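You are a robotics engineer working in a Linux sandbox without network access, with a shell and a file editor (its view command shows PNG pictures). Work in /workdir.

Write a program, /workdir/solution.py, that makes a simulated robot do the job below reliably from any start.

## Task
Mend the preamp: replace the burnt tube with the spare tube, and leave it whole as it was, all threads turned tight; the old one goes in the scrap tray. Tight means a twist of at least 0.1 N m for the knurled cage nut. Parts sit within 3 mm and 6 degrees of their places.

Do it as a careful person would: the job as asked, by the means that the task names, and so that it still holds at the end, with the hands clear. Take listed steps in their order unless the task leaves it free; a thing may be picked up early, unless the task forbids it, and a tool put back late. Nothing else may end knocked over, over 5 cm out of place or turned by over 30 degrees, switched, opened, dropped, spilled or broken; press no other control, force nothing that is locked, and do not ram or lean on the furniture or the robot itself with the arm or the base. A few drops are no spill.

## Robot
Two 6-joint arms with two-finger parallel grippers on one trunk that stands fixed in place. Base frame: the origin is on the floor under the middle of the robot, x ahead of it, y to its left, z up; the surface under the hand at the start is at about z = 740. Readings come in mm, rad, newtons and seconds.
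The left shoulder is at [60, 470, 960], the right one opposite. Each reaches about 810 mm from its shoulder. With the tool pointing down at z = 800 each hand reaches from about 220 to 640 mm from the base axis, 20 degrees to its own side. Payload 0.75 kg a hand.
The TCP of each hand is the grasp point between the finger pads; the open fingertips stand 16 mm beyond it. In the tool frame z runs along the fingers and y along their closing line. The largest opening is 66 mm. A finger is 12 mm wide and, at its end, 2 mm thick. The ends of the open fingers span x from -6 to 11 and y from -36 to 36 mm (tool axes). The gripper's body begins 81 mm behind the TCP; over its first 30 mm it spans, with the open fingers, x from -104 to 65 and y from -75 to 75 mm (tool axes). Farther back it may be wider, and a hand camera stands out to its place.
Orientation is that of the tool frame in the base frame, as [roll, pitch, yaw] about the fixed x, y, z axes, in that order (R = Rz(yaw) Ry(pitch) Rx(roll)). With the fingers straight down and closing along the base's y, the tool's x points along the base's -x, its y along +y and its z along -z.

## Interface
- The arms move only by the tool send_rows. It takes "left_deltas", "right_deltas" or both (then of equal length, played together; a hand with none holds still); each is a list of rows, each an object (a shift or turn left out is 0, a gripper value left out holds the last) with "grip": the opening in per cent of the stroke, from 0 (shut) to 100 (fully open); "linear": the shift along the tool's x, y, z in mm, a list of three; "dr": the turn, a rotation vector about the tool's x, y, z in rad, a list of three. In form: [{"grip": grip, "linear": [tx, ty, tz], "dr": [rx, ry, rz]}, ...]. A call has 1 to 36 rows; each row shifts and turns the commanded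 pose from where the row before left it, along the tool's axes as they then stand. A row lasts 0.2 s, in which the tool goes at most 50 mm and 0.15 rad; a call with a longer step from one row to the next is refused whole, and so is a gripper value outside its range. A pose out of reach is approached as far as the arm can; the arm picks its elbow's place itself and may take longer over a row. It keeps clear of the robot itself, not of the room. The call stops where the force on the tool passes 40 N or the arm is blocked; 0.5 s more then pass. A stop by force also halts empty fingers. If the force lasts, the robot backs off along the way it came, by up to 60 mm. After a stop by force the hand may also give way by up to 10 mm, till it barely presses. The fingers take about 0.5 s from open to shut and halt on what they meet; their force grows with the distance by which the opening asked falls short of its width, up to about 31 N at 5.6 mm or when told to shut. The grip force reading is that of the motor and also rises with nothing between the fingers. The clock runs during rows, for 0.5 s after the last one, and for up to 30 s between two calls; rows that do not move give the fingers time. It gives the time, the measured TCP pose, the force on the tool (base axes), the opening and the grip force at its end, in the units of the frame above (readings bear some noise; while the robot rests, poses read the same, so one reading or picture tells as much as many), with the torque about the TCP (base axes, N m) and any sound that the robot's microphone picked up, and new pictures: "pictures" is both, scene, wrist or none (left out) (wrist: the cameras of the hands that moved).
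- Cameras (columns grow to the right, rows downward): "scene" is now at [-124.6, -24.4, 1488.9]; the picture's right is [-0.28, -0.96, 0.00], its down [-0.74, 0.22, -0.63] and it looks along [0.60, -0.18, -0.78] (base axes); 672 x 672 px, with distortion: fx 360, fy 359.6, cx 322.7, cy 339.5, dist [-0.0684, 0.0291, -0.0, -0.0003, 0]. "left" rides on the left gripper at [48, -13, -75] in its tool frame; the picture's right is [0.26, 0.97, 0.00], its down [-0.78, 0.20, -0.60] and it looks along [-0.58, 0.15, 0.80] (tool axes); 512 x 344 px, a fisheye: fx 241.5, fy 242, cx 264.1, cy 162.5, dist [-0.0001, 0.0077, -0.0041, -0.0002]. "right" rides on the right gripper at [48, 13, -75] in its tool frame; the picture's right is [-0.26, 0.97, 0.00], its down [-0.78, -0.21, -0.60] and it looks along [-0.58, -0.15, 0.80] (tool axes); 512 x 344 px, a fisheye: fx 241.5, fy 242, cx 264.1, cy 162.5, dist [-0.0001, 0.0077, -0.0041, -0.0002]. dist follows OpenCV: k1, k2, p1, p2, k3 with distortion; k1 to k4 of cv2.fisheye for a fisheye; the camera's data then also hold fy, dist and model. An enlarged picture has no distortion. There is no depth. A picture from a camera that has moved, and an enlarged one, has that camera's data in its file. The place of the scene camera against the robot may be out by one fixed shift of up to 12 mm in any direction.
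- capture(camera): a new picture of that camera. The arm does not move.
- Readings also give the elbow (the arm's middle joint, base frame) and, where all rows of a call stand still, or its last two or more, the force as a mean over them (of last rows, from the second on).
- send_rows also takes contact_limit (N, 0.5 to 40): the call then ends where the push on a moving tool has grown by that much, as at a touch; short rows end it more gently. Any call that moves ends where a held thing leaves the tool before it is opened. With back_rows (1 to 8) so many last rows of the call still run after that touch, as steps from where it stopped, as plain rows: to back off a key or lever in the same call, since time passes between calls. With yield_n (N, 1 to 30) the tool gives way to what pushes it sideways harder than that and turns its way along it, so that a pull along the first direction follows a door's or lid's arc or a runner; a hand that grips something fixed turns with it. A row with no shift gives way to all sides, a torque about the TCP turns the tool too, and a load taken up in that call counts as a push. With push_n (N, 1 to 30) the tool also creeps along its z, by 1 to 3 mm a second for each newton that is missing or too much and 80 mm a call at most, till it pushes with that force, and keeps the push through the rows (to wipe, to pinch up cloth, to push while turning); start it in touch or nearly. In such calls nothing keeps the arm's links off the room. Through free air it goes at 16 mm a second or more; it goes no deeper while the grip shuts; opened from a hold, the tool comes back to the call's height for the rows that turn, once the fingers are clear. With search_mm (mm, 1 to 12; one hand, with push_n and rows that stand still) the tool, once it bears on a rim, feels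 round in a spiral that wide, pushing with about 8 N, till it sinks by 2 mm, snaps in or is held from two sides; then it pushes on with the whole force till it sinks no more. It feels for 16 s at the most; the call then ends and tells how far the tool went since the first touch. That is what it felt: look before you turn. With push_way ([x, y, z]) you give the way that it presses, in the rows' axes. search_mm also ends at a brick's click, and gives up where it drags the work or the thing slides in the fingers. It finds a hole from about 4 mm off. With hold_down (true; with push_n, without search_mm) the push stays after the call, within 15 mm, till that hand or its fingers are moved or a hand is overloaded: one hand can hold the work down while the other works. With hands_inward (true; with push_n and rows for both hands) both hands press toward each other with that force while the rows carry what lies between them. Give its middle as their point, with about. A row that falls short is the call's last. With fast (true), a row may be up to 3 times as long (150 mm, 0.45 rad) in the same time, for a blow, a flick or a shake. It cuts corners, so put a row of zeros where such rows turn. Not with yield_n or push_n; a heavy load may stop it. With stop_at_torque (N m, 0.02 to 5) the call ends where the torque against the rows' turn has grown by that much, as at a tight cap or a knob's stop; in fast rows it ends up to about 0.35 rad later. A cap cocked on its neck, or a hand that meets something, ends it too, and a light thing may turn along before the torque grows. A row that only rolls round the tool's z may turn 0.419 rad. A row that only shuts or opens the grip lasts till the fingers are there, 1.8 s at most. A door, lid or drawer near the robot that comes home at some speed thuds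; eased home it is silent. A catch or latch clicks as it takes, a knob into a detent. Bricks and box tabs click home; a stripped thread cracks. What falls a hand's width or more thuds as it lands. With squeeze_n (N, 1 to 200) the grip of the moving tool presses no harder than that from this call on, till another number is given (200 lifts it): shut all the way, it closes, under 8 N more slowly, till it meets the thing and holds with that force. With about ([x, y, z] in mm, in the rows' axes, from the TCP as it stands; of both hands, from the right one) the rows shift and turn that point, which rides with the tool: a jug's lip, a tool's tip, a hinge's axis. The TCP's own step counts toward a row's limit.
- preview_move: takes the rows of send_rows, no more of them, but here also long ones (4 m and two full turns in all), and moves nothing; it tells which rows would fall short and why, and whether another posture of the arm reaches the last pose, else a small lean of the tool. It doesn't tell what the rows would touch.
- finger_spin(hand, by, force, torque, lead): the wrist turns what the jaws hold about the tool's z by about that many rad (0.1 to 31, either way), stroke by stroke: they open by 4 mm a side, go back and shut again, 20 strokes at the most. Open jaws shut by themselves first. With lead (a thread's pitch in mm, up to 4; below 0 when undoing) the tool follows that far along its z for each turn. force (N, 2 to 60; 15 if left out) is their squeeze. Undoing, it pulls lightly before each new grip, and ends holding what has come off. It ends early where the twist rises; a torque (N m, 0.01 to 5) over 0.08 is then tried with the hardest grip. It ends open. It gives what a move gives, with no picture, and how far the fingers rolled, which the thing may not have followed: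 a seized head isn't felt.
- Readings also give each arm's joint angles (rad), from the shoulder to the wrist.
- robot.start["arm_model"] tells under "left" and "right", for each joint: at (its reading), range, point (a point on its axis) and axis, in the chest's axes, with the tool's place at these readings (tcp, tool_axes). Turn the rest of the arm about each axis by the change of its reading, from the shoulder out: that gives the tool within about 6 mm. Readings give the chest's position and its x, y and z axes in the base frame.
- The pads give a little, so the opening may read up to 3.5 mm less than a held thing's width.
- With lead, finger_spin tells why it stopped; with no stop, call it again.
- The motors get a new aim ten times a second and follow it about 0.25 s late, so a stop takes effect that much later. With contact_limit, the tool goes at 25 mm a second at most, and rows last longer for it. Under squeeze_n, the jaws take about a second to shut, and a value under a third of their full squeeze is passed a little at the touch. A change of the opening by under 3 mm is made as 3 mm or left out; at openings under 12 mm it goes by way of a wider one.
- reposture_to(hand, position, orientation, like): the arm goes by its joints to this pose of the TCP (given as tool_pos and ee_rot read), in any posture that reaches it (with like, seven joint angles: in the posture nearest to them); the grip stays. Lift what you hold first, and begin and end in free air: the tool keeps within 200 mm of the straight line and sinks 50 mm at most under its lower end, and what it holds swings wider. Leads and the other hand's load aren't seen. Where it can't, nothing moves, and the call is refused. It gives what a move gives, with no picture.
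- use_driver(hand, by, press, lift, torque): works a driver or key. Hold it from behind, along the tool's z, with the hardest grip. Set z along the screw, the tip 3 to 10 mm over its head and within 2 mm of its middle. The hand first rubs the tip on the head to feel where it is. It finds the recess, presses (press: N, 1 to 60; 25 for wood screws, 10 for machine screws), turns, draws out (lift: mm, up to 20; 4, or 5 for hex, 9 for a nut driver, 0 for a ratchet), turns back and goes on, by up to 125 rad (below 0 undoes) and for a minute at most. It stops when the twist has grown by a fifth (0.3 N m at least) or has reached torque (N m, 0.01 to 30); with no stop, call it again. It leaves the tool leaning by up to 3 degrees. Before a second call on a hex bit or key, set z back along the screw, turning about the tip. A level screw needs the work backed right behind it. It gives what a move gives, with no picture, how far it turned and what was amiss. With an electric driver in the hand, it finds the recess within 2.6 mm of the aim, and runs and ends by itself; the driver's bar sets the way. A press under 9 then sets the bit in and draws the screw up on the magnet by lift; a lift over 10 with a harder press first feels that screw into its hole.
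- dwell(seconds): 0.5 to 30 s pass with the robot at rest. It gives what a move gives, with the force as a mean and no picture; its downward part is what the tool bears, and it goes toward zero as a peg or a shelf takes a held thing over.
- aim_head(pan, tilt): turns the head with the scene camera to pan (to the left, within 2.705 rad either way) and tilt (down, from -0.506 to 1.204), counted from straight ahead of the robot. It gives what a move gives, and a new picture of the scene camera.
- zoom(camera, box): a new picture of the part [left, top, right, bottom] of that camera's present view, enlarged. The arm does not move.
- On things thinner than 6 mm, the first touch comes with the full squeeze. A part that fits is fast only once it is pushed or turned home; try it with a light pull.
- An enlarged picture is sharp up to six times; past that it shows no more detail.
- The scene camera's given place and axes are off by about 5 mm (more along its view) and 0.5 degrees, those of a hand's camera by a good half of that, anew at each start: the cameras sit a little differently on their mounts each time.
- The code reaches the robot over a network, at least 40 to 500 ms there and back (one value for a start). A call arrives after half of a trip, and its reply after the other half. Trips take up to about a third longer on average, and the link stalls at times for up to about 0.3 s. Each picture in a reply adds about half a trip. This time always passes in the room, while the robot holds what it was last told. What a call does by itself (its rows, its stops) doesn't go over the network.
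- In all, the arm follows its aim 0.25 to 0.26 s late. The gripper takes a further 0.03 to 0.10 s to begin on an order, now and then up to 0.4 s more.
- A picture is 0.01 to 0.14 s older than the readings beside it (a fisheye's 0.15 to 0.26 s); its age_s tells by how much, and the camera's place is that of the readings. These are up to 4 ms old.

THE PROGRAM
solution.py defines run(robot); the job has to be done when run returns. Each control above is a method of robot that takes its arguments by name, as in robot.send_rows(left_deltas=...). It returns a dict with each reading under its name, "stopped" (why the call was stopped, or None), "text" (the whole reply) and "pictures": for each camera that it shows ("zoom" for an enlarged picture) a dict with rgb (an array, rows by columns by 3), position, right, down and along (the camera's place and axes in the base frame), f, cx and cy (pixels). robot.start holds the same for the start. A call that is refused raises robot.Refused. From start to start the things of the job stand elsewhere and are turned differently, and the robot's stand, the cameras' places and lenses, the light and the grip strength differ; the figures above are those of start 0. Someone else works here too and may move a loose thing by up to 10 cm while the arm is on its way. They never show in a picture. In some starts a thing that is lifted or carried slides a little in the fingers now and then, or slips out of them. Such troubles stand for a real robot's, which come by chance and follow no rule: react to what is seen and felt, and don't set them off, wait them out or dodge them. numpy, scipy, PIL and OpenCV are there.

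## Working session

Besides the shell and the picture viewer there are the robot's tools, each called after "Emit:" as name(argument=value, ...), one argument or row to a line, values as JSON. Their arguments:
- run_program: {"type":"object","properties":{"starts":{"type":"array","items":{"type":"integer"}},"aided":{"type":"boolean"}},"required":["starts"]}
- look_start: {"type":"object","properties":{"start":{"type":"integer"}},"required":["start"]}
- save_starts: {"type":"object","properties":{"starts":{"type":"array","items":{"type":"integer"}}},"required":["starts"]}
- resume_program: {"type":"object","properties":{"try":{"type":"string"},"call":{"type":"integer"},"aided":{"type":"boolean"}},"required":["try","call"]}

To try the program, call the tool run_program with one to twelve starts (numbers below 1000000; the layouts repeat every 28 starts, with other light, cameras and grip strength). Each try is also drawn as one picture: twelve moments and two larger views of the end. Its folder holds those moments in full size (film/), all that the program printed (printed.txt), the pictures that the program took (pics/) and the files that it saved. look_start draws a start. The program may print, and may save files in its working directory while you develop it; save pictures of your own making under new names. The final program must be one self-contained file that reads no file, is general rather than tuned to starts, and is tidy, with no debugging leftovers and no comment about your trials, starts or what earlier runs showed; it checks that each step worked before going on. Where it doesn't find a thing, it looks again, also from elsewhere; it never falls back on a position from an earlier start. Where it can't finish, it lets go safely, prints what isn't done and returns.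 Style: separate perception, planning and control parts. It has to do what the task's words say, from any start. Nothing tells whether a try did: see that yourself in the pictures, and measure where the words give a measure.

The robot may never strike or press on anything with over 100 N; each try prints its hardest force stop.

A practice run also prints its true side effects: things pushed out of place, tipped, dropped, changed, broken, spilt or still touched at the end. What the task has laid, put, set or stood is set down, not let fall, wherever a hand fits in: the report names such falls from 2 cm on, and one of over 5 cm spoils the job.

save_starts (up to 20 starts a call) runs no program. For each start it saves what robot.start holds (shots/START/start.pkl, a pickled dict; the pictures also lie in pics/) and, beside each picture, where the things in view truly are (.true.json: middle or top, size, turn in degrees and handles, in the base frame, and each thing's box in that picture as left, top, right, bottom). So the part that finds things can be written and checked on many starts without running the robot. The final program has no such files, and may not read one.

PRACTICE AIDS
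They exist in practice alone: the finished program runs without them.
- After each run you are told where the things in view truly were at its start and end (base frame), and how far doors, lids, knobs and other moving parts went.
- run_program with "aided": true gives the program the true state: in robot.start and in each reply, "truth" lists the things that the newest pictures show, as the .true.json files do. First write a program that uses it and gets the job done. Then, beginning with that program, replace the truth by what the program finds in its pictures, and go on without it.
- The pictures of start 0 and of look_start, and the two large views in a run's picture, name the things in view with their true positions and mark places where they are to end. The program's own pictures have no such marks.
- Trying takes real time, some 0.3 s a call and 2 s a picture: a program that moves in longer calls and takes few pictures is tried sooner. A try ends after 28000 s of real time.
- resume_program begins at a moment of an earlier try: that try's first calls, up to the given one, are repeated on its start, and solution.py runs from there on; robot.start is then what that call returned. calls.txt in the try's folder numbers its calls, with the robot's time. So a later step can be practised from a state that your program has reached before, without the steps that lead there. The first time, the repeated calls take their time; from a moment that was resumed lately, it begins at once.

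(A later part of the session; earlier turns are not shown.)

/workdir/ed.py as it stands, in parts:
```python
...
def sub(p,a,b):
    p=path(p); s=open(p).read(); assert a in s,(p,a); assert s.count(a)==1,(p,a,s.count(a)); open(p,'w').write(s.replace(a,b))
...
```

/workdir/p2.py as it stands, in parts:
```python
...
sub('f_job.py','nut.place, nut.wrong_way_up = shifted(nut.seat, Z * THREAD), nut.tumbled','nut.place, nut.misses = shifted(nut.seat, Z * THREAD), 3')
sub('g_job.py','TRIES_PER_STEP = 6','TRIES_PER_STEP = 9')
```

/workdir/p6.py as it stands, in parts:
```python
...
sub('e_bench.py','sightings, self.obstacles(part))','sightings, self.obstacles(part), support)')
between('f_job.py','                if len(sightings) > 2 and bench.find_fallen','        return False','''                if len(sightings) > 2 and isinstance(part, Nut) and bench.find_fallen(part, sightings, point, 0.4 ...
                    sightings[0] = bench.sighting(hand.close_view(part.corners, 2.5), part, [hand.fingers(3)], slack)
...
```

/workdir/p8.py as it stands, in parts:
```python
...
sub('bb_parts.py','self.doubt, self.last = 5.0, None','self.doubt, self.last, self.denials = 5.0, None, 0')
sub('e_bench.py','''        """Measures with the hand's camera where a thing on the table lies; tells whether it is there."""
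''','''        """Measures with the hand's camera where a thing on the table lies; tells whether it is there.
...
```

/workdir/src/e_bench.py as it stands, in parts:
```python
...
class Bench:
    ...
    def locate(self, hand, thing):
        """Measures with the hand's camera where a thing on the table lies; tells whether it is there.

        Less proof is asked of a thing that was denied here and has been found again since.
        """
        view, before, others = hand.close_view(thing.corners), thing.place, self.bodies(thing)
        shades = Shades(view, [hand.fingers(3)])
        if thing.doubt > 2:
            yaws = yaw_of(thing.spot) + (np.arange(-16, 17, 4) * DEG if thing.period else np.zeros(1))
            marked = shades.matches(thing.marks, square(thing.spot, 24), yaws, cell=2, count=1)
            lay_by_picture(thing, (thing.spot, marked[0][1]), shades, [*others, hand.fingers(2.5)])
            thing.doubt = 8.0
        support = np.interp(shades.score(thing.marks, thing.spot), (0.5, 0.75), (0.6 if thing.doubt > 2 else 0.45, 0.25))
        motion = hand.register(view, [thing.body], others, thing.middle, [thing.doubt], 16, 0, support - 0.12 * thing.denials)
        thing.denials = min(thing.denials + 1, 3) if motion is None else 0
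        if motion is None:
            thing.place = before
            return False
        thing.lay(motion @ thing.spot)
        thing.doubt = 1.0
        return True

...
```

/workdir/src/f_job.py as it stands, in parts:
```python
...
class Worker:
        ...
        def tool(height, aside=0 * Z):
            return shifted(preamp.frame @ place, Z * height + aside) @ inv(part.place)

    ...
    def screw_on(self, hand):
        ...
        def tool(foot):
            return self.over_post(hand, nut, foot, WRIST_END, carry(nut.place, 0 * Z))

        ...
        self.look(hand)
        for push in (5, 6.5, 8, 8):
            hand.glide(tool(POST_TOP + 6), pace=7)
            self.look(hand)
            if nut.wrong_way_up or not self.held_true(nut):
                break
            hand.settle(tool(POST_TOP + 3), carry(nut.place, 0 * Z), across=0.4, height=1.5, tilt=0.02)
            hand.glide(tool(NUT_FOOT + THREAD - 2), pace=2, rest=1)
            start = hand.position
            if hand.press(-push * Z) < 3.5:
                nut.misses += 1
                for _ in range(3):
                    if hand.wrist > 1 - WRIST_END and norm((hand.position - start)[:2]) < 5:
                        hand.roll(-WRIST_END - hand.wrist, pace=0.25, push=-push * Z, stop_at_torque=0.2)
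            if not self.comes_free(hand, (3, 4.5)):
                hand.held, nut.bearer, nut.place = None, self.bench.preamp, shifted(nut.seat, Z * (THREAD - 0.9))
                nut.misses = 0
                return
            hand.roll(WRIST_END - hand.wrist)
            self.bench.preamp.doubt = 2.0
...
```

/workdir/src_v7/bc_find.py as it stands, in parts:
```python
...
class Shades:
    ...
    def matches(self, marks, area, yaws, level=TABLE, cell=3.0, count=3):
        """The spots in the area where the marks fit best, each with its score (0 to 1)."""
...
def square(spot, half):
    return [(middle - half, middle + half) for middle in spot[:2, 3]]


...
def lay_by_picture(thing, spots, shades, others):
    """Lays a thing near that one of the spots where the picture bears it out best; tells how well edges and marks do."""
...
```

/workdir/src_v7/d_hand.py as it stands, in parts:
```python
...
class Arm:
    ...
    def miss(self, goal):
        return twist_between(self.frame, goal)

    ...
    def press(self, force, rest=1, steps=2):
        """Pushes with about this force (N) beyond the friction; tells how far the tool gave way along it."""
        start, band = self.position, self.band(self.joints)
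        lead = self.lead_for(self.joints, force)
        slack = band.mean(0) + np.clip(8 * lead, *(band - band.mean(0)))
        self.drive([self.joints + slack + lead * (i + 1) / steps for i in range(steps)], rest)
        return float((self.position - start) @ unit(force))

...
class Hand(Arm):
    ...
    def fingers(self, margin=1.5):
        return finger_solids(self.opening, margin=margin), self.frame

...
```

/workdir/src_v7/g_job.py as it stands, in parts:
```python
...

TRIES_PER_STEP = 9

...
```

```bash
cd /workdir; awk '/===== scrap/{f=1} /===== fit spare/{f=0} f' runs/046_start114/log.txt | grep -v "CHECK" | sed 's/  */ /g' | cut -c1-190 | tail -42; cat src/bc_find.py
```

```text
===== scrap
 #263 t396 go left [ 250. 550. 1080.] miss [ 1.9 0.6 -0.3] [ 0.1 0.1 -0.1] q [-0.36 -0.47 1.96 -0.04 1.7 -0.42]
 #265 t397 mottle 0.63
 #265 t397 mottle 0.12
 #265 t397 mottle 0.72
 fit#267 lay_by_picture n=157 s=0.82 [ 0.3 3.3 -0.4] [-0.3 -0. 0.8]
 #267 t397 search cage True [cage: est-true [-0.4 1.7 0.2] tilt 0.0/0 yaw 60.8/-30.0 true [622.0, 520.0, 790.0]]
 #267 t397 plan_carry burnt tube r 2.9: [450. 59. 847.] lean 60 az 180 camup e0.9 r-1.1 -> [ 485. -166. 775.] lean 18 az -122 camdn e1.6 r0.3
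 #269 t408 go right [450. 59. 902.] miss [-0.1 2.1 4.8] [-0.1 -0.8 0.3] q [ 1.15 0.95 0.9 -1.04 1.1 -1.53]
 fit#271 register n=258 s=0.75 [-1.5 0.8 -0.2] [-0.4 0.3 0.5]
 #272 t410 glide True miss [-0.5 1.3 2.7] [ 0.1 -0.3 0.5] F [-0.3 -1. 5. ]
 fit#274 register n=265 s=0.74 [-0.1 0.5 0. ] [-0.3 0.1 0.1]
 #275 t413 glide True miss [-0.7 -0.8 -1.2] [-0.2 0. -0.2] F [ -5.5 -12.2 4.6]
 #276 t414 settle [-0.4 -0.8 -0.7] [-0.1 -0.1 -0.2]
 #277 t415 clasp open 25.2 sq 25.9 [burnt tube: est-true [-0.7 -0.7 0.5] tilt 0.0/0 yaw -0.0/-90.0 true [457.0, 60.0, 830.0]]
 #278 t416 press [0. 0. 4.] -> 0.2 open 25.2 F [ 6.4 14.1 -14.7]
 #279 send_rows: None ['heard: pop']
 #279 t417 press [0. 0. 7.] -> 30.0 open 25.2 F [ 0.2 -0.3 -7.7]
 #280 t420 glide True miss [0.3 0.8 0. ] [ 0.1 -0.2 0.3] F [-0.1 -1. -8.2]
 fit#282 fitted n=78 s=0.64 [-0.4 -0.3 0.4] [-0.7 1.2 -0.2]
 #282 t421 measure_hold True open 25.2 [burnt tube: est-true [-1.9 -0.1 0.4] tilt 1.5/2 yaw 179.5/-90.0 true [457.0, 58.0, 876.0]]
 #283 t429 go right [ 485. -166. 820.] miss [-1.1 0.6 -2.7] [ 0.2 0.1 -0.2] q [ 0.55 0.59 1.55 0.23 0.75 -0.56]
 fit#285 fitted n=78 s=0.65 [-0.1 0. 0.3] [ 0.6 -0.1 0.4]
 #285 t430 measure_hold True open 25.2 [burnt tube: est-true [-0.2 -0.9 2. ] tilt 78.5/77 yaw -121.8/147.0 true [492.0, -153.0, 809.0]]
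 fit#286 lay_by_picture n=55 s=0.94 [ 1.1 3.3 -1.5] [ 0.9 -0.6 -0.7]
 fit#286 lay_by_picture n=64 s=0.88 [ 2.7 -1. -2.3] [ 0.9 -0.5 -0.7]
 fit#286 register n=65 s=0.86 [ 0.1 0.1 -2.1] [ 0.2 -0.1 0. ]
 #286 t430 locate True [scrap tray: est-true [-16.5 -25.3 0. ] tilt 0.0/0 yaw 57.1/-123.0 true [490.0, -153.0, 753.0]]
 #287 t432 glide True miss [-0.5 0. -0.5] [-0.3 0. -0.2] F [13.7 9.3 -5.4]
 #288 t433 glide True miss [ 0.2 0.7 -0.3] [-0.1 0.1 -0. ] F [4. 1.6 5.2]
 #289 t435 glide True miss [-2.1 -1.1 -3.5] [-0.3 0.2 0. ] F [-10.5 -6.6 9.5]
 #291 t438 glide True miss [-0.2 0.3 0.3] [-0. 0.1 0.3] F [-1.3 0.4 -8.7]
 #293 t441 go right [ 461. -207. 992.] miss [-1.1 -0. -0.3] [-0.2 0.3 0.3] q [ 0.56 0.43 1.2 0.06 1.53 -0.23]
 #295 t442 matches 0.81
 #295 t442 find_in_tray True [12. -3. 18.] [burnt tube: est-true [ 6.5 6.8 -5.4] tilt 92.5/81 yaw -126.0/146.0 true [476.0, -176.0, 763.0]]


# ======================================================================
# Perception: finding things by their colours
# ======================================================================

BENCH = (120.0, 860.0), (-480.0, 820.0)


def level_grid(area, level, cell):
    xs, ys = (np.arange(low, high + cell, cell) for low, high in area)
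    return np.stack(np.meshgrid(xs, ys, [level], indexing="ij"), -1)[:, :, 0]


class Shades:
    """How much each pixel looks like each kind of surface (0 to 1), judged against the table's colour."""

    def __init__(self, view, covers=(), table=None):
        self.view = view
        self.pixels = np.stack(np.meshgrid(np.arange(0, view.width, 4), np.arange(0, view.height, 4)), -1) + 1.5
        self.rays = view.rays(self.pixels.reshape(-1, 2))
        ground = view.on_level(self.pixels, TABLE)
        bench = self.cover(covers) & (self.rays[:, 2].reshape(ground.shape[:2]) < -0.2)
        for axis, (low, high) in enumerate(BENCH):
            bench &= (ground[..., axis] > low) & (ground[..., axis] < high)
        colours = 255 * view.tones ** 2 + 2
        self.table = self._table_colour(view.sample(self.pixels, colours)[bench]) if table is None else table
        red, light, blue = (colours / self.table).transpose(2, 0, 1)
        green, blue = light / red, blue / light
        cool = green * blue
        self.maps = {
            "dark": ramp(light, 0.55, 0.36) * ramp(cool, 0.85, 1.1),
            "dim": ramp(light, 0.72, 0.5),
            "red": ramp(green, 0.8, 0.66),
            "gold": ramp(blue / green, 0.88, 0.72) * ramp(green, 0.6, 0.7) * ramp(light, 0.15, 0.3),
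            "teal": ramp(green, 1.1, 1.35),
            "pale": ramp(cool, 1.1, 1.3) * ramp(light, 0.4, 0.7),
            "paper": ramp(cool, 1.12, 1.3) * ramp(green, 1.0, 1.1),
            "brown": ramp(green, 0.98, 0.9) * ramp(green, 0.7, 0.8) * ramp(light, 0.95, 0.8),
            "wood": (ramp(light, 0.3, 0.45) * ramp(green, 0.76, 0.84) * ramp(green, 1.28, 1.2)
                     * ramp(blue, 0.72, 0.82) * ramp(blue, 1.4, 1.28))}

    def cover(self, bodies):
        """Leaves out of account what these bodies hide."""
        seen = np.isinf(cast(self.view.eye, self.rays, bodies)[0]).reshape(self.pixels.shape[:2])
        seen &= self.view.shows(self.pixels, 1)
        self.seen = cv2.resize(seen.astype(np.float32), (self.view.width, self.view.height))
        return seen

    def share_seen(self, marks, spot):
        pixels = self.view.project(carry(spot, np.vstack([points for _, points in marks])))[None]
        return float((self.view.sample(pixels, self.seen) * self.view.shows(pixels, 1)).mean())

    @staticmethod
    def _table_colour(colours):
        red, green, blue = colours.T
        woody = colours[(green > 0.62 * red) & (green < 0.93 * red) & (blue > 0.35 * red) & (blue < 0.74 * red) & (red > 60)]
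        if len(woody) < 30:
            woody = colours if len(colours) else (255 * WOOD[None] ** 2).astype(np.float32)
        return np.median(woody[woody[:, 0] >= np.median(woody[:, 0])], axis=0)

    def at(self, shade, points, unseen=0.5):
        """The shade where the points show; a shade's name may begin with 'not'."""
        pixels = self.view.project(points)
        value = self.view.sample(pixels, self.maps[shade.removeprefix("not ")])
        seen = self.view.sample(pixels, self.seen) * self.view.shows(pixels, 1)
        return seen * (1 - value if shade.startswith("not ") else value) + (1 - seen) * unseen

    def score(self, marks, spot):
        """How well the marks fit at one spot (0 to 1)."""
        shares = [self.at(shade, carry(spot, points)[None], 0.6).mean() for shade, points in marks]
        return float(np.prod(shares)) ** (1 / len(marks))

    def matches(self, marks, area, yaws, level=TABLE, cell=3.0, count=3):
        """The spots in the area where the marks fit best, each with its score (0 to 1)."""
        pad = int(max(np.linalg.norm(points[:, :2], axis=1).max() for _, points in marks) / cell) + 2
        wide = [(low - pad * cell, high + pad * cell) for low, high in area]
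        plans = [self.at(shade, level_grid(wide, level + points[0, 2], cell), 0.4).astype(np.float32)
                 for shade, points in marks]
        scores = np.ones((len(yaws), plans[0].shape[0] - 2 * pad, plans[0].shape[1] - 2 * pad), np.float32)
        for score, yaw in zip(scores, yaws):
            for plan, (_, points) in zip(plans, marks):
                kernel = np.zeros((2 * pad + 1, 2 * pad + 1), np.float32)
                cells = np.round(points @ rot(Z * yaw).T / cell).astype(int) + pad
                np.add.at(kernel, (cells[:, 0], cells[:, 1]), 1 / len(points))
                score *= np.maximum(cv2.matchTemplate(plan, kernel, cv2.TM_CCORR), 0)
        found, near = [], int(30 / cell)
        for _ in range(count):
            turn, row, column = np.unravel_index(scores.argmax(), scores.shape)
            spot = flat((area[0][0] + row * cell, area[1][0] + column * cell, level), yaws[turn])
            found.append((float(scores.max()) ** (1 / len(marks)), spot))
            alike = np.abs(wrap(np.array(yaws) - yaws[turn])) < np.pi / 2
            scores[alike, max(row - near, 0):row + near, max(column - near, 0):column + near] = 0
        return found


def square(spot, half):
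    return [(middle - half, middle + half) for middle in spot[:2, 3]]


def yaws_of(thing, step=9 * DEG):
    return np.arange(0, thing.period + 1e-6 - step / 2, step) if thing.period else [0.0]


def lay_by_picture(thing, spots, shades, others):
    """Lays a thing near that one of the spots where the picture bears it out best; tells how well edges and marks do."""
    found = []
    for spot in spots:
        thing.lay(spot)
        start = search_level(shades.view, [thing.body], others, thing.middle, 15, 0.27 if thing.period else 0)
        fit = fit_edges(shades.view, [thing.body], others, thing.middle, (8, 8, 2, 0.02, 0.02, 0.15), (6, 4, 3), start=start)
        spot = fit.motion @ thing.spot
        found.append((fit.support * fit.holds(0), shades.score(thing.marks, spot), spot))
    support, score, spot = max(found, key=lambda each: each[0] * each[1] ** 2)
    thing.lay(spot)
    return support, score


class FreeTable:
    """How far each point of the table is from its rim and from anything that is not bare wood."""

    CELL = 4.0

    def __init__(self):
        self.grid = level_grid(BENCH, TABLE, self.CELL)
        self.top, self.bare, self.room = np.zeros((3, *self.grid.shape[:2]), np.float32)

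    def cells(self, points):
        cells = np.round((points[..., :2] - [BENCH[0][0], BENCH[1][0]]) / self.CELL).astype(np.int32)
        return np.clip(cells, 0, np.array(self.room.shape, np.int32) - 1)

    def span(self, cells):
        return cv2.fillConvexPoly(np.zeros(self.room.shape, np.uint8), cv2.convexHull(cells[:, ::-1].astype(np.int32)), 1)

    def find_top(self, shades, footing):
        """The table's top spans the largest even patch of wood, the points that things stand on, and the patches between."""
        light = cv2.GaussianBlur(np.log(shades.view.sample(shades.view.project(self.grid)) + 0.05), (0, 0), 1)
        step = np.linalg.norm(np.gradient(light, axis=(0, 1)), axis=(0, 3))
        even = ((shades.at("wood", self.grid, unseen=0) > 0.5) & (step < 0.03)).astype(np.uint8)
        count, labels = cv2.connectedComponents(cv2.erode(even, np.ones((3, 3))), connectivity=4)
        if count < 2:
            raise Setback("the table does not show")
        largest = 1 + np.bincount(labels.ravel())[1:].argmax()
        sure = np.vstack([np.argwhere(labels == largest), self.cells(footing)])
        within = np.flatnonzero(np.bincount(labels[(self.span(sure) > 0) & (labels > 0)]) > 20)
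        self.top = self.span(np.vstack([sure, np.argwhere(np.isin(labels, within))]))

    def update(self, shades, footing):
        if not self.top.any():
            self.find_top(shades, footing)
        self.bare = shades.at("wood", self.grid, unseen=self.bare) * self.top
        bare = cv2.morphologyEx((self.bare > 0.5).astype(np.uint8), cv2.MORPH_CLOSE, np.ones((2, 2), np.uint8))
        bare[[0, -1], :], bare[:, [0, -1]] = 0, 0
        self.room = cv2.distanceTransform(bare, cv2.DIST_L2, 5) * self.CELL

    def distance(self, points):
        cells = self.cells(points)
        return self.room[cells[..., 0], cells[..., 1]]


def mottle(view, tube):
    """How uneven a tube's dome looks: a sound one mirrors the room, a burnt one is an even milky white."""
    sight = unit(carry(tube.frame, 63 * Z) - view.eye)
    side = unit(np.cross(sight, X))
    disc = patch((-8, 8), (-8, 8), 0, 0.8)
    disc = disc[np.linalg.norm(disc, axis=1) < 8]
    points = carry(tube.frame, 66 * Z) + disc[:, :1] * side + disc[:, 1:2] * np.cross(sight, side)
    light = view.sample(view.project(points)[None]).mean(-1) ** 2
    return float(np.subtract(*np.percentile(light, [80, 20])) / (np.median(light) + 0.02))
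```

```bash
cd /workdir; cat src/bb_parts.py
```

```text
# ======================================================================
# Perception: models of the things
# ======================================================================

WOOD, BLACK, TEAL, GREY = tone(225, 180, 125), tone(40, 37, 40), tone(50, 75, 85), tone(88, 82, 76)
RED, GOLD, SILVER, CREAM = tone(140, 58, 40), tone(190, 145, 40), tone(190, 180, 175), tone(140, 115, 85)
IVORY, BROWN, SCARLET, PAPER = tone(170, 155, 130), tone(160, 112, 68), tone(185, 48, 42), tone(200, 185, 165)
AMBER = tone(135, 85, 35)

TABLE = 740.0
POST_Y, SOCKET_YS, PITCH, THREAD = 88.0, (-47.0, 0.0, 47.0), 1.0, 6.0
DECK, POST_TOP, TUBE_FOOT, BAR_FOOT, CAGE_FOOT, NUT_FOOT = 50.3, 143.0, 52.0, 123.0, 51.0, 135.0
NUT_HEIGHT, BAR_HEIGHT, CAGE_TOP, HANDLE_TOP, TUBE_HEIGHT, TRAY_FLOOR = 12.0, 9.0, 84.0, 100.5, 77.0, 4.0


def finger_solids(opening, colour=UNKNOWN, margin=0.0):
    """Both fingers in the tool frame, grown by margin."""
    solids = []
    for side in (-1, 1):
        wedge = np.array([(-1.1, 0, 15), (8.4, 0, 15), (-1.1, 2.4, 15), (8.4, 2.4, 15),
                          (-20.8, 5.4, -40), (19, 5.4, -40), (-20.8, 27.5, -40), (19, 27.5, -40)])
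        wedge += margin * np.array([(x, y, z) for z in (1, 0) for y in (-1, 1) for x in (-1, 1)])
        root = np.array([(x, y, z) for y in (5, 29) for x, z in
                         ((17, -32), (25, -33), (30, -39), (30, -48), (22, -80), (-28, -80), (-28, -52), (-21, -38))],
                        float)
        for corners in (wedge, root):
            corners[:, 1] = side * (corners[:, 1] + opening / 2)
        solids += [Hull(wedge, colour, () if margin else ((0, 1), (0, 4), (3, 7))), Hull(root)]
    return solids


def patch(xs, ys, z, spacing=4.0):
    return lattice(xs, ys, z, spacing)


def border(xs, ys, z, spacing=4.0):
    return np.vstack([patch(x, ys, z, spacing) for x in xs] + [patch(xs, y, z, spacing) for y in ys])


class Thing:
    """A thing with its model and its place in the frame of what bears it: the preamp, a hand, or the table.

    solids are what the cameras see and bulk is what the hands keep clear of. rest is its frame against
    the spot where it lies on the table. marks are level sets of points over that spot, each with the
    shade it shows. A turn by period about the upright leaves it looking the same, and each of its reversals
    much the same. berth is the room that is kept round it, and opening how wide the fingers come to it.

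    A part of the preamp has a seat there: it is clear of the rest rise mm above it, begins to fit entry mm
    above it with its point at the height lead, and goes home under the presses (N). After a fall it may lie
    askew: its first guesses may then be out by play (rad), and when it is let go at one of the tilts in
    topples it drops flat.
    """

    solids, bulk, marks, rest, period, reversals = [], [], [], np.eye(4), 2 * np.pi, ()
    weight, berth, width, opening, squeeze = 0.0, 50.0, 0.0, 0.0, 30
    rise, entry, lead, presses = 45.0, 0.0, 0.0, ()
    fallen, tumbled, askew, on_edge, play, topples = False, False, False, False, 0.15, ()

    def __init__(self, name, place=None, bearer=None):
        self.name, self.place, self.bearer = name, place, bearer
        self.seat, self.seated = None if bearer is None else place.copy(), bearer is not None
        self.doubt, self.last, self.denials = 5.0, None, 0
        corners = np.vstack([solid.bounds for solid in self.bulk])
        self.extent = Box(*zip(corners.min(0), corners.max(0)), UNKNOWN)

    @property
    def known(self):
        return self.place is not None and (not isinstance(self.bearer, Thing) or self.bearer.known)

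    @property
    def frame(self):
        return self.place if self.bearer is None else self.bearer.frame @ self.place

    @property
    def body(self):
        return self.solids, self.frame

    @property
    def corners(self):
        return carry(self.frame, lattice(*zip(self.extent.low, self.extent.high), 1000))

    @property
    def centre(self):
        return self.extent.bounds.mean(0)

    @property
    def middle(self):
        return carry(self.frame, self.centre)

    @property
    def shade(self):
        return self.marks[0][0] if self.marks else None

    @property
    def surface(self):
        """Points on its bulk, in its own frame."""
        return np.unique(np.vstack([solid.surface() for solid in self.bulk]).round(2), axis=0)

    @property
    def spot(self):
        return self.frame @ inv(self.rest)

    def put(self, frame):
        self.place = frame if self.bearer is None else inv(self.bearer.frame) @ frame

    def hand_to(self, bearer):
        frame = self.frame
        self.bearer = bearer
        self.put(frame)

    def lay(self, spot, level=TABLE):
        self.bearer, self.place = None, flat((*spot[:2, 3], level), yaw_of(spot)) @ self.rest

    def lose(self, fallen=False):
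        self.last, self.bearer, self.place = self.frame, None, None
        self.fallen, self.seated, self.askew, self.on_edge = fallen, False, False, False
        self.tumbled |= fallen

    def turned(self, vector):
        """The motion, in its own frame, that turns it about its centre."""
        return twist_pose(np.r_[0, 0, 0, vector], self.centre)


class Preamp(Thing):
    """Without its loose parts; the origin lies on the table under the middle socket, x points to its back."""

    bulk = [Box((-39, 116), (-110, 110), (1, DECK), TEAL, 1.5),
            Box((60.9, 107.7), (7.2, 82.7), (40, 95.8), BLACK, 4),
            *(Cylinder(86, y, 12, (40, 90.3), SILVER, 2) for y in (-35.3, -75.2)),
            *(Cylinder(0, y, 4.8, (40, BAR_FOOT - 2), SHINY, weight=0.6) for y in (-POST_Y, POST_Y)),
            *(Cylinder(0, y, 2.9, (BAR_FOOT - 2, POST_TOP - 2), SHINY, weight=0.6) for y in (-POST_Y, POST_Y))]
    solids = [*bulk, Box((-39.4, -39), (-109, 109), (2, DECK - 1), CREAM, weight=0),
              *(Cylinder(0, y, 17, (40, 62.3), IVORY) for y in SOCKET_YS)]
    marks = [("pale", np.vstack([circle(6, 90, 86, y) for y in (-35.3, -75.2)])),
             ("dark", patch((70, 102), (14, 76), 95)),
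             ("teal", patch(-34, (-104, 104), DECK)),
             ("not dark", np.vstack([patch((-39, 0), y, 0) for y in (-124, 124)]))]
    closed_marks = [*marks, ("pale", patch((-2, 2), (-18, 18), CAGE_FOOT + HANDLE_TOP)),
                    ("dark", border((-22, 22), (-102, 102), NUT_FOOT))]


class Cage(Thing):
    ends = sorted([side * slot + edge for side in (-1, 1) for slot in (40, 54, 68) for edge in (-3.7, 3.7)] + [-106, 106])
    sheet = (CAGE_TOP - 1.5, CAGE_TOP)
    handle = Box((-6.5, 6.5), (-23, 23), (CAGE_TOP - 2, HANDLE_TOP), SILVER, 2)
    solids = [handle]
    for first in range(0, len(ends), 2):
        solids.append(Box((-17, 17), ends[first:first + 2], sheet, BLACK))
    for side in (-1, 1):
        solids += [Box((side * 17, side * 28), (-106, 106), sheet, BLACK),
                   Box((-28, 28), (side * 103, side * 106), (0, sheet[0]), BLACK),
                   Box((side * 24, side * 27), (-103, 103), (2, sheet[0] - 1), UNKNOWN, weight=0)]
    bulk = [handle, Box((-28, 28), (-106, 106), (0, CAGE_TOP), BLACK)]
    marks = [("pale", patch((-2, 2), (-18, 18), HANDLE_TOP)), ("dark", border((-22, 22), (-100, 100), CAGE_TOP)),
             ("not dark", border((-42, 42), (-122, 122), CAGE_TOP))]
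    period, weight, width, opening = np.pi, 2.8, 13.5, 30.0
    rise, entry, lead, presses, play = 105.0, 10.0, CAGE_TOP, (4, 6), 0.06


class Bar(Thing):
    bulk = [Box((-12.2, 12.2), (-98, 98), (0, BAR_HEIGHT), RED)]
    solids = [*bulk, *(Cylinder(0, y, radius, (BAR_HEIGHT - 0.1, BAR_HEIGHT + 0.05), BLACK, weight=0.6)
                       for y, radius in ((-POST_Y, 3.4), (POST_Y, 3.4), *((y, 5.0) for y in SOCKET_YS)))]
    marks = [("red", border((-8, 8), (-93, 93), BAR_HEIGHT)), ("not red", border((-24, 24), (-110, 110), BAR_HEIGHT))]
    period, weight, entry, presses, topples = np.pi, 0.5, 20.0, (2, 4), (-0.9,)

    @property
    def width(self):
        return 8.0 if self.on_edge else 23.0

    @property
    def opening(self):
        return self.width + 15


class Nut(Thing):
    bulk = [Cylinder(0, 0, 9.7, (0, NUT_HEIGHT), GOLD, 0.7)]
    solids = [*bulk, *(Cylinder(0, 0, 2.6, (face - 0.05, face + 0.05), SHINY) for face in (0, NUT_HEIGHT))]
    marks = [("gold", circle(6, NUT_HEIGHT)), ("not gold", circle(20, NUT_HEIGHT / 2))]
    period, weight, width, opening, squeeze = 0.0, 0.3, 18.2, 29.0, 200
    play, topples, misses = 0.25, (-0.75, -0.55, -0.3, 0.3, 0.55, 0.75), 0

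    @property
    def wrong_way_up(self):
        """Its faces look alike, but only one takes the thread."""
        return self.tumbled and self.misses >= 3


class Tube(Thing):
    """The origin lies between the ends of the pins, z points to the tip."""

    solids = [Cylinder(0, 0, 7.5, (0, 11.5), UNKNOWN, weight=0), Cylinder(0, 0, 14.5, (11.5, 27), BLACK, 1),
              Cylinder(0, 0, 7.3, (31, 54), GREY, weight=0.7), Dome(58, 13.2, SHINY)]
    bulk = [Cylinder(0, 0, 9, (0, 12), BLACK), Cylinder(0, 0, 14, (12, 63), BLACK),
            Cylinder(0, 0, 9, (63, 70), BLACK), Cylinder(0, 0, 2.5, (70, TUBE_HEIGHT), BLACK)]
    rest = pose((-38.5, 0, 15.3), rot(Y * 92.5 * DEG))
    marks = [("dark", patch((-24, -14), (-11, 11), 14, 2.5)), ("dim", patch((-6, 14), (-4, 4), 14, 2.5)),
             ("not dark", np.vstack([patch((-2, 14), y, 14) for y in (-14, 14)])),
             ("wood", border((-50, 48), (-26, 26), 8))]
    burnt_marks = [marks[0], ("pale", patch((23, 27), (-4, 4), 23, 2))]
    reversals = flat(0 * X, np.pi), flat(-38.5 * X, np.pi)
    weight, berth, width, opening, squeeze = 0.4, 110.0, 25.0, 36.0, 26
    entry, presses = 11.0, (4, 8, 11, 14)

    def see_as_burnt(self):
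        """A burnt tube's glass is brown and its dome white."""
        self.name = "burnt tube"
        self.solids = [*Tube.solids[:2], Cylinder(0, 0, 13, (27, 59), AMBER), Tube.solids[3]]
        self.marks = [("dim", patch((-24, 14), (-8, 8), 14, 2.5)), self.burnt_marks[1], Tube.marks[3]]


class Tray(Thing):
    bulk = [Box((-65, 65), (-45, 45), (0, TRAY_FLOOR), SCARLET),
            *(Box((side * 62, side * 65), (-45, 45), (0, 26), SCARLET) for side in (-1, 1)),
            *(Box((-65, 65), (side * 42, side * 45), (0, 26), SCARLET) for side in (-1, 1))]
    solids = [Hull([(x * (65 - taper), y * (45 - taper), z) for z, taper in ((0, 3), (26, 0))
                    for x, y in ((1, 1), (-1, 1), (-1, -1), (1, -1))], SCARLET,
                   [(first + side, first + (side + 1) % 4) for first in (0, 4) for side in range(4)])]
    marks = [("red", border((-60, 60), (-40, 40), 26)), ("red", patch((-40, 40), (-24, 24), 26, 8)),
             ("not red", border((-72, 72), (-52, 52), 26))]
    period, berth = np.pi, 70.0


class Stand(Thing):
    bulk = [Box((-30, 30), (-30, 30), (0, 18), BROWN)]
    solids = [*bulk, Cylinder(0, 0, 10.5, (17.9, 18.05), tone(95, 62, 35))]
    marks = [("brown", border((-24, 24), (-24, 24), 18)), ("dim", circle(5, 18)),
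             ("not brown", border((-42, 42), (-42, 42), 12)), ("wood", border((-46, 46), (-46, 46), 6))]
    period = np.pi / 2


class Leaflet(Thing):
    """The folded card behind the preamp; the origin is the middle of its front foot."""

    bulk = [Hull([(x, y, z) for y in (-210, 210) for x, z in ((0, 0), (193, 0), (125, 265), (135, 265))], PAPER)]
    solids = bulk
    marks = [("paper", patch(8, (-200, 200), 12)), ("not paper", patch(-14, (-200, 200), 0)),
             *(("paper", np.vstack([patch(z / 2, y, z) for y in (-203, 203)])) for z in (60, 140)),
             *(("not paper", np.vstack([patch(z / 2, y, z) for y in (-225, 225)])) for z in (30, 90))]


class Trunk(Thing):
    """The robot's own plate with the feet of its arms."""

    bulk = [Box((-300, 175), (-620, 620), (793, 834), UNKNOWN, weight=0),
            *(Cylinder(60, y, 105, (834, 925), UNKNOWN, weight=0) for y in (-470, 470))]
    solids = bulk
```

```bash
cd /workdir; ls runs/046_start114/fit28*; cp runs/046_start114/fit286.jpg /tmp/a.jpg; python -c "
import cv2; im=cv2.imread('/tmp/a.jpg'); cv2.imwrite('pics/m.png',im); print(im.shape)"
```

```text
runs/046_start114/fit282.jpg
runs/046_start114/fit282.pkl
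runs/046_start114/fit285.jpg
runs/046_start114/fit285.pkl
runs/046_start114/fit286.jpg
runs/046_start114/fit286.pkl
(512, 512, 3)
```

View /workdir/pics/m.png

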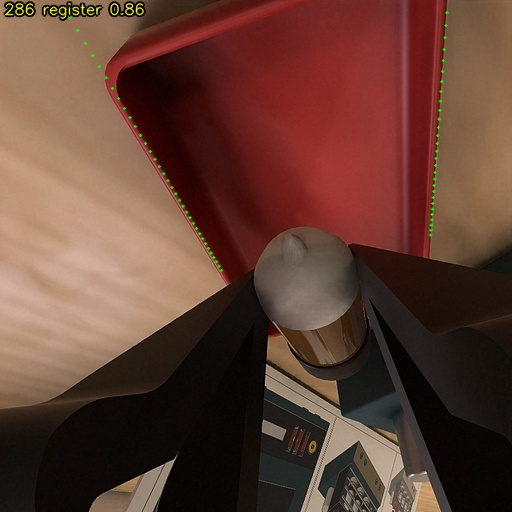

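```bash
cd /workdir; sed -n 175,390p src/ba_vision.py
```

```text
class Dome:
    """A ball on its part's upright axis, of which the outline of the upper half shows."""

    fillet, weight = 0.0, 1.0

    def __init__(self, z, radius, colour):
        self.middle, self.radius, self.colour = Z * z, radius, colour

    def hit(self, eye, rays):
        along = rays @ (self.middle - eye)
        square = along ** 2 - norm(self.middle - eye) ** 2 + self.radius ** 2
        return np.where((square > 0) & (along > 0), along - np.sqrt(np.maximum(square, 0)), np.inf)

    def edges(self, eye, spacing):
        sight, sine = unit(eye - self.middle), self.radius / norm(eye - self.middle)
        around = Rotation.from_rotvec(np.outer(angles(int(7 * self.radius / spacing)), sight))
        outward = around.apply(unit(np.cross(sight, X + 0.3 * Y)))
        points = self.middle + self.radius * (sine * sight + np.sqrt(1 - sine ** 2) * outward)
        upper = points[:, 2] > self.middle[2] - 4
        return points[upper], np.cross(sight, outward)[upper], outward[upper]


class Hull:
    """A convex body; the ridges, pairs of corner numbers, are the edges that may be fitted."""

    fillet = 0.0

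    def __init__(self, corners, colour=UNKNOWN, ridges=()):
        self.corners, self.colour, self.ridges = np.array(corners, float), colour, ridges
        self.bounds, self.weight = self.corners, 1.0 if ridges else 0.0
        self.planes = np.unique(ConvexHull(self.corners).equations.round(6), axis=0)

    def hit(self, eye, rays):
        slope = rays @ self.planes[:, :3].T
        reach = -(self.planes[:, :3] @ eye + self.planes[:, 3]) / np.where(slope == 0, 1e-12, slope)
        near, far = np.where(slope < 0, reach, -np.inf).max(1), np.where(slope < 0, np.inf, reach).min(1)
        return np.where((near < far) & (far > 0), np.maximum(near, 0), np.inf)

    def distance(self, points):
        return (points @ self.planes[:, :3].T + self.planes[:, 3]).max(-1)

    def edges(self, eye, spacing):
        points, ways = [], []
        for ridge in self.ridges:
            start, end = self.corners[list(ridge)]
            count = int(norm(end - start) / spacing) + 1
            points.append(start + np.outer((np.arange(count) + 1) / (count + 1), end - start))
            ways.append(np.tile(unit(end - start), (count, 1)))
        return _rounded(np.vstack(points), np.vstack(ways), eye, self.corners.mean(0), 0.0)


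def _outside(excess):
    """The signed distance from a body, given by how far points exceed it along each of its axes."""
    return np.linalg.norm(np.maximum(excess, 0), axis=-1) + np.minimum(excess.max(-1), 0)


def _rounded(points, ways, eye, middle, fillet):
    """Edge points moved out to where a rounded edge shows its outline."""
    outward = unit(np.cross(ways, points - eye))
    outward *= np.sign(((points - middle) * outward).sum(1, keepdims=True) + 1e-9)
    return points + outward * fillet, ways, outward


def cast(eye, rays, scene):
    """Depth and nominal colour of what each ray meets; scene is a list of (solids, pose)."""
    depth, colour = np.full(len(rays), np.inf), np.tile(WOOD, (len(rays), 1))
    for solids, frame in scene:
        local_eye, local_rays = carry(inv(frame), eye), rays @ frame[:3, :3] + 1e-12
        for solid in solids:
            reach = solid.hit(local_eye, local_rays)
            nearer = reach < depth
            depth[nearer], colour[nearer] = reach[nearer], solid.colour
    return depth, colour


def visible_edges(view, bodies, others):
    """Points, directions, expected colour steps (zero: any step) and weights of the bodies' visible edges."""
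    found = []
    for solids, frame in bodies:
        eye = carry(inv(frame), view.eye)
        spacing = float(np.clip(6 * norm(eye) / view.focal[0], 1.5, 4.0))
        for solid in solids:
            if solid.weight:
                points, ways, outward = solid.edges(eye, spacing)
                found.append(np.c_[carry(frame, points), ways @ frame[:3, :3].T, outward @ frame[:3, :3].T,
                                   np.tile([solid.fillet, solid.weight], (len(points), 1))])
    found = np.vstack(found)
    found = found[view.shows(view.project(found[:, :3]))]
    points, ways, outward, fillet, weight = found[:, :3], found[:, 3:6], found[:, 6:9], found[:, 9], found[:, 10]
    distance = np.linalg.norm(points - view.eye, axis=1)
    aside = (np.maximum(1.3 * distance / view.focal[0], 0.3) + 0.5 * fillet)[:, None]
    scene = list(bodies) + list(others)
    inner_depth, inner = cast(view.eye, unit(points - outward * aside - view.eye), scene)
    outer_depth, outer = cast(view.eye, unit(points + outward * aside - view.eye), scene)
    slack = 2 + 5 * aside[:, 0]
    keep = (np.abs(inner_depth - distance) < slack + 4) & (outer_depth > distance - slack)
    shiny = (inner[:, 0] < 0) & (outer[:, 0] >= 0)
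    steps = np.where(shiny[:, None] | (outer[:, :1] < 0), 0, np.nan_to_num(outer - inner))
    keep &= shiny | (np.linalg.norm(steps, axis=1) > 0.12)
    keep &= np.abs((unit(points - view.eye) * ways).sum(1)) < 0.96
    return points[keep], outward[keep], ways[keep], steps[keep], weight[keep]


class Fit:
    """The motion about a pivot that brings a model onto the picture, and how well it lies there."""

    def __init__(self, twist, pivot, covariance, count, support):
        self.twist, self.motion, self.covariance = twist, twist_pose(twist, pivot), covariance
        self.count, self.support, self.merit = count, support, support * count ** 0.3

    def holds(self, support=0.5, count=12):
        return self.support >= support and self.count >= count


def agreement(change, steps):
    """How much of each change of colour goes the way of the expected step."""
    size = np.linalg.norm(change, axis=-1) + 1e-6
    along = np.where(steps.any(-1), np.maximum((change * unit(steps)).sum(-1), 0), 0.9 * size)
    return along * (along / size) ** 2


def edge_responses(view, points, outward, ways, steps, reach):
    """For each edge point, how well the picture shows its colour step at offsets across the edge."""
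    pixels = view.project(points)
    along = unit(view.project(points + 0.1 * ways) - pixels)
    across = along[:, ::-1] * [1, -1]
    across *= np.sign(((view.project(points + 0.1 * outward) - pixels) * across).sum(1, keepdims=True))
    offsets = np.arange(-reach - 1, reach + 1.25, 0.5)
    lines = pixels[:, None] + offsets[None, :, None] * across[:, None]
    profile = sum(view.sample(lines + side * along[:, None]) for side in (-1, 0, 1)) / 3
    change = profile[:, 4:] - profile[:, :-4]
    response = agreement(change, steps[:, None])
    return pixels, across, offsets[2:-2], response


def edge_peaks(offsets, response, count=3):
    """The strongest local maxima of each response: their offsets and strengths (0 to 1)."""
    before, here, after = response[:, :-2], response[:, 1:-1], response[:, 2:]
    height = np.where((here >= before) & (here > after), here, 0)
    place = offsets[1:-1] + 0.25 * (before - after) / np.minimum(before - 2 * here + after, -1e-9)
    best = np.argsort(-height, axis=1)[:, :count]
    height, place = np.take_along_axis(height, best, 1), np.take_along_axis(place, best, 1)
    strength = height ** 2 / (height ** 2 + 0.04 ** 2) * height / (height[:, :1] + 1e-9) ** 0.5 / (height + 1e-9) ** 0.5
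    return np.where(height > 0, place, 0), strength


def fit_edges(view, bodies, others, pivot, spread, reaches=(8, 5, 3), start=None):
    """Moves the bodies together till their edges lie on those of the picture.

    spread is the prior: standard deviations (or a covariance) of shift and turn about pivot.
    """
    spread = np.asarray(spread, float)
    covariance = spread if spread.ndim == 2 else np.diag(spread ** 2)
    prior = np.linalg.inv(covariance)
    twist = np.zeros(6) if start is None else np.r_[carry(start, pivot) - pivot, rotvec(start[:3, :3])]
    for reach in reaches:
        moved = [(solids, twist_pose(twist, pivot) @ frame) for solids, frame in bodies]
        points, outward, ways, steps, weight = visible_edges(view, moved, others)
        if len(points) < 6:
            return Fit(np.zeros(6), pivot, covariance, len(points), 0.0)
        pixels, across, offsets, response = edge_responses(view, points, outward, ways, steps, reach)
        place, strength = edge_peaks(offsets, response)
        slope = np.stack([((view.project(points + 0.01 * axis) - pixels) * across).sum(1) * 100
                          for axis in np.eye(3)], 1)
        jacobian = np.c_[slope, np.cross(points - pivot - twist[:3], slope)]
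        worth = 0.5 / (1 + len(points) / 120)
        step = np.zeros(6)
        for width in np.geomspace(0.6 * reach, max(0.7, 0.2 * reach), 8):
            miss = place - (jacobian @ step)[:, None]
            belief = strength * np.exp(-0.5 * (miss / width) ** 2)
            belief /= belief.sum(1, keepdims=True) + 0.15
            share = belief.sum(1)
            goal = (belief * place).sum(1) / (share + 1e-9)
            trust = worth * share * weight
            information = jacobian.T @ (jacobian * trust[:, None]) + prior
            step = np.linalg.solve(information, jacobian.T @ (trust * goal) - prior @ twist)
        twist = twist + step
    support = float(np.average((strength * (np.abs(miss) < 1.3)).max(1), weights=weight))
    return Fit(twist, pivot, np.linalg.inv(information), len(points), support)


def best_motion(view, bodies, others, motions, stride):
    """That one of many motions which lays the bodies' edges best on the picture, judged at a grain of stride pixels."""
    points, outward, _, steps, weight = visible_edges(view, bodies, others)
    if len(points) < 6:
        return np.eye(4)
    chosen = slice(None, None, 1 + len(points) // 260)
    points, outward, steps, weight = points[chosen], outward[chosen], steps[chosen], weight[chosen]
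    across = unit(view.project(points + 0.1 * outward) - view.project(points)) * stride
    soft, scores = cv2.GaussianBlur(view.tones, (0, 0), 0.5 * stride), []
    for batch in np.array_split(motions, 1 + len(motions) // 1000):
        pixels = view.project(points @ batch[:, :3, :3].transpose(0, 2, 1) + batch[:, None, :3, 3])
        response = agreement(view.sample(pixels + across, soft) - view.sample(pixels - across, soft), steps)
        scores.append((response ** 2 / (response ** 2 + 0.07 ** 2) * weight).sum(1))
    return motions[np.concatenate(scores).argmax()]


def search_picture(view, bodies, others, pivot, reach, rolls=(0.0,), stride=2.0):
    """The turn about the camera that lays the bodies best on the picture, within reach pixels."""
    sight = unit(pivot - view.eye)
    first = unit(np.cross(sight, view.frame[:3, 1]))
    aside = patch((-reach, reach), (-reach, reach), 0, stride) @ [first, np.cross(sight, first), sight] / view.focal[0]
    return best_motion(view, bodies, others, np.vstack([motions_about(view.eye, 0, aside) @ twist_pose(
        np.r_[0, 0, 0, sight * roll], view.eye) for roll in rolls]), stride)


def search_level(view, bodies, others, pivot, reach, turn):
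    """The level shift (within reach mm) and turn (within turn rad) that lay the bodies best on the picture."""
    step = max(1.2, reach / 12)
    shifts = patch((-reach, reach), (-reach, reach), 0, step)
    motions = [motions_about(pivot, shifts, np.tile(Z * yaw, (len(shifts), 1))) for yaw in lattice(0, 0, (-turn, turn), 0.045)[:, 2]]
    return best_motion(view, bodies, others, np.vstack(motions), max(1.5, 0.7 * step * view.focal[0] / norm(pivot - view.eye)))
```

```bash
cd /workdir; python - <<'E'
from ed import *
sub('e_bench.py','''            marked = shades.matches(thing.marks, square(thing.spot, 24), yaws, cell=2, count=1)
            lay_by_picture(thing, (thing.spot, marked[0][1]), shades, [*others, hand.fingers(2.5)])
''','''            marked = [] if thing is self.tray else shades.matches(thing.marks, square(thing.spot, 24), yaws, cell=2, count=1)
            lay_by_picture(thing, [thing.spot, *(spot for _, spot in marked)], shades, [*others, hand.fingers(2.5)])
''')
sub('f_job.py','''            start = hand.position
            if hand.press(-push * Z) < 3.5:
''','''            start = hand.position
            hand.press(-push * Z)
            if hand.miss(tool(NUT_FOOT + THREAD))[2] < 5.5:
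''')
sub('g_job.py','TRIES_PER_STEP = 9','TRIES_PER_STEP = 12')
E
grep -n "Setback" runs/046_start115/log.txt; grep -B14 -A14 "bar is not where" runs/046_start115/log.txt | sed 's/  */ /g' | cut -c1-190
```

```text
281:Setback while trying to fit the clamp bar: the clamp bar is not where it was.
442:Setback while trying to screw the left nut tight: the thread of the left nut does not take.
 fit#331 register n=128 s=0.59 [-0.3 -0.5 -2.1] [-0.1 0.2 0.1]
 fit#331 measure_seat n=31 s=0.69 [0. 0.5 1.3] [0.3 0.3 0. ]
 #331 t533 measure_seat [0. 0.5 1.3] [0.3 0.3 0. ] [spare tube: est-true [-0.5 -0.7 0.5] tilt 0.0/0 yaw 0.1/153.0 true [457.0, 60.0, 830.0]]
===== fit clamp bar
CHECKPOINT 331 call 331 t 533.2
 #332 t533 plan_carry clamp bar l 0.1: [415. 344. 756.] lean 20 az 0 camup e1.7 r0.1 -> [453. 60. 879.] lean 20 az 90 camup e1.2 r0.3
 #334 t542 go left [415. 344. 811.] miss [-1.4 1.9 0. ] [-0.1 0.3 0.2] q [0.27 0.57 1.65 0.12 1.29 0.12]
 fit#336 lay_by_picture n=220 s=0.74 [-0.1 -0.7 0.2] [ 0.2 -0.2 0.1]
 fit#336 lay_by_picture n=220 s=0.74 [-4.1 -2.7 0.2] [ 0.2 -0.2 0.1]
 fit#336 register n=220 s=0.75 [ 0. -0. 0.2] [ 0. -0. 0.]
 #336 t543 locate True [clamp bar: est-true [ 0.9 -0.8 0.5] tilt 0.0/0 yaw -89.9/-180.0 true [413.0, 349.0, 744.0]]
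 #337 t546 glide True miss [0.8 0.9 0.3] [0.4 0. 0.4] F [ 3.7 -2.2 5.3]
 fit#339 register n=235 s=0.03 [0.1 0.7 0. ] [ 0. -0. 0.2]
 #339 t547 locate False [clamp bar: est-true [87.9 21.2 0.5] tilt 0.0/0 yaw -89.9/180.0 true [326.0, 327.0, 744.0]]
Setback while trying to fit the clamp bar: the clamp bar is not where it was.
===== recover
CHECKPOINT 339 call 339 t 546.8
 #340 t550 go left [ 250. 550. 1080.] miss [-0.9 0.9 -1.6] [-0.2 0.4 0.2] q [-0.41 -0.45 1.95 0.02 1.68 -0.51]
 fit#344 find_preamp n=791 s=0.65 [ 1.1 -0.4 -0.2] [-0.1 0. -0.1]
 #344 t553 find_preamp True [453.13 55.53 740. ] yaw -0.06 offset [-3.66 -4.38 0. ] fix [-3.7 -2.9 3.5] [ 0.2 -0.3 -0. ]
===== fit clamp bar
CHECKPOINT 344 call 344 t 553.0
 fit#346 lay_by_picture n=236 s=0.87 [-4.8 -2. -1.4] [-0.3 -0.1 -0.1]
 #346 t553 search clamp bar True [clamp bar: est-true [0.8 0.3 0.5] tilt 0.0/0 yaw -90.1/180.0 true [326.0, 327.0, 744.0]]
 #346 t553 plan_carry clamp bar l 0.2: [328. 323. 756.] lean 20 az -0 camup e2.0 r0.2 -> [453. 61. 879.] lean 20 az 90 camup e1.2 r0.3
 #348 t560 go left [328. 323. 811.] miss [-0.4 -2.6 0.3] [ 0.4 0.1 -0.5] q [0.37 0.38 2.01 0.17 1.11 0.18]
 fit#350 lay_by_picture n=220 s=0.77 [ 1.3 -2.3 0.8] [-0.1 -0.4 -0.4]
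 fit#350 lay_by_picture n=220 s=0.77 [-4.6 -2.3 0.8] [-0.1 -0.3 -0.4]
 fit#350 register n=220 s=0.77 [0.1 0. 0.7] [-0. -0.1 0. ]
```

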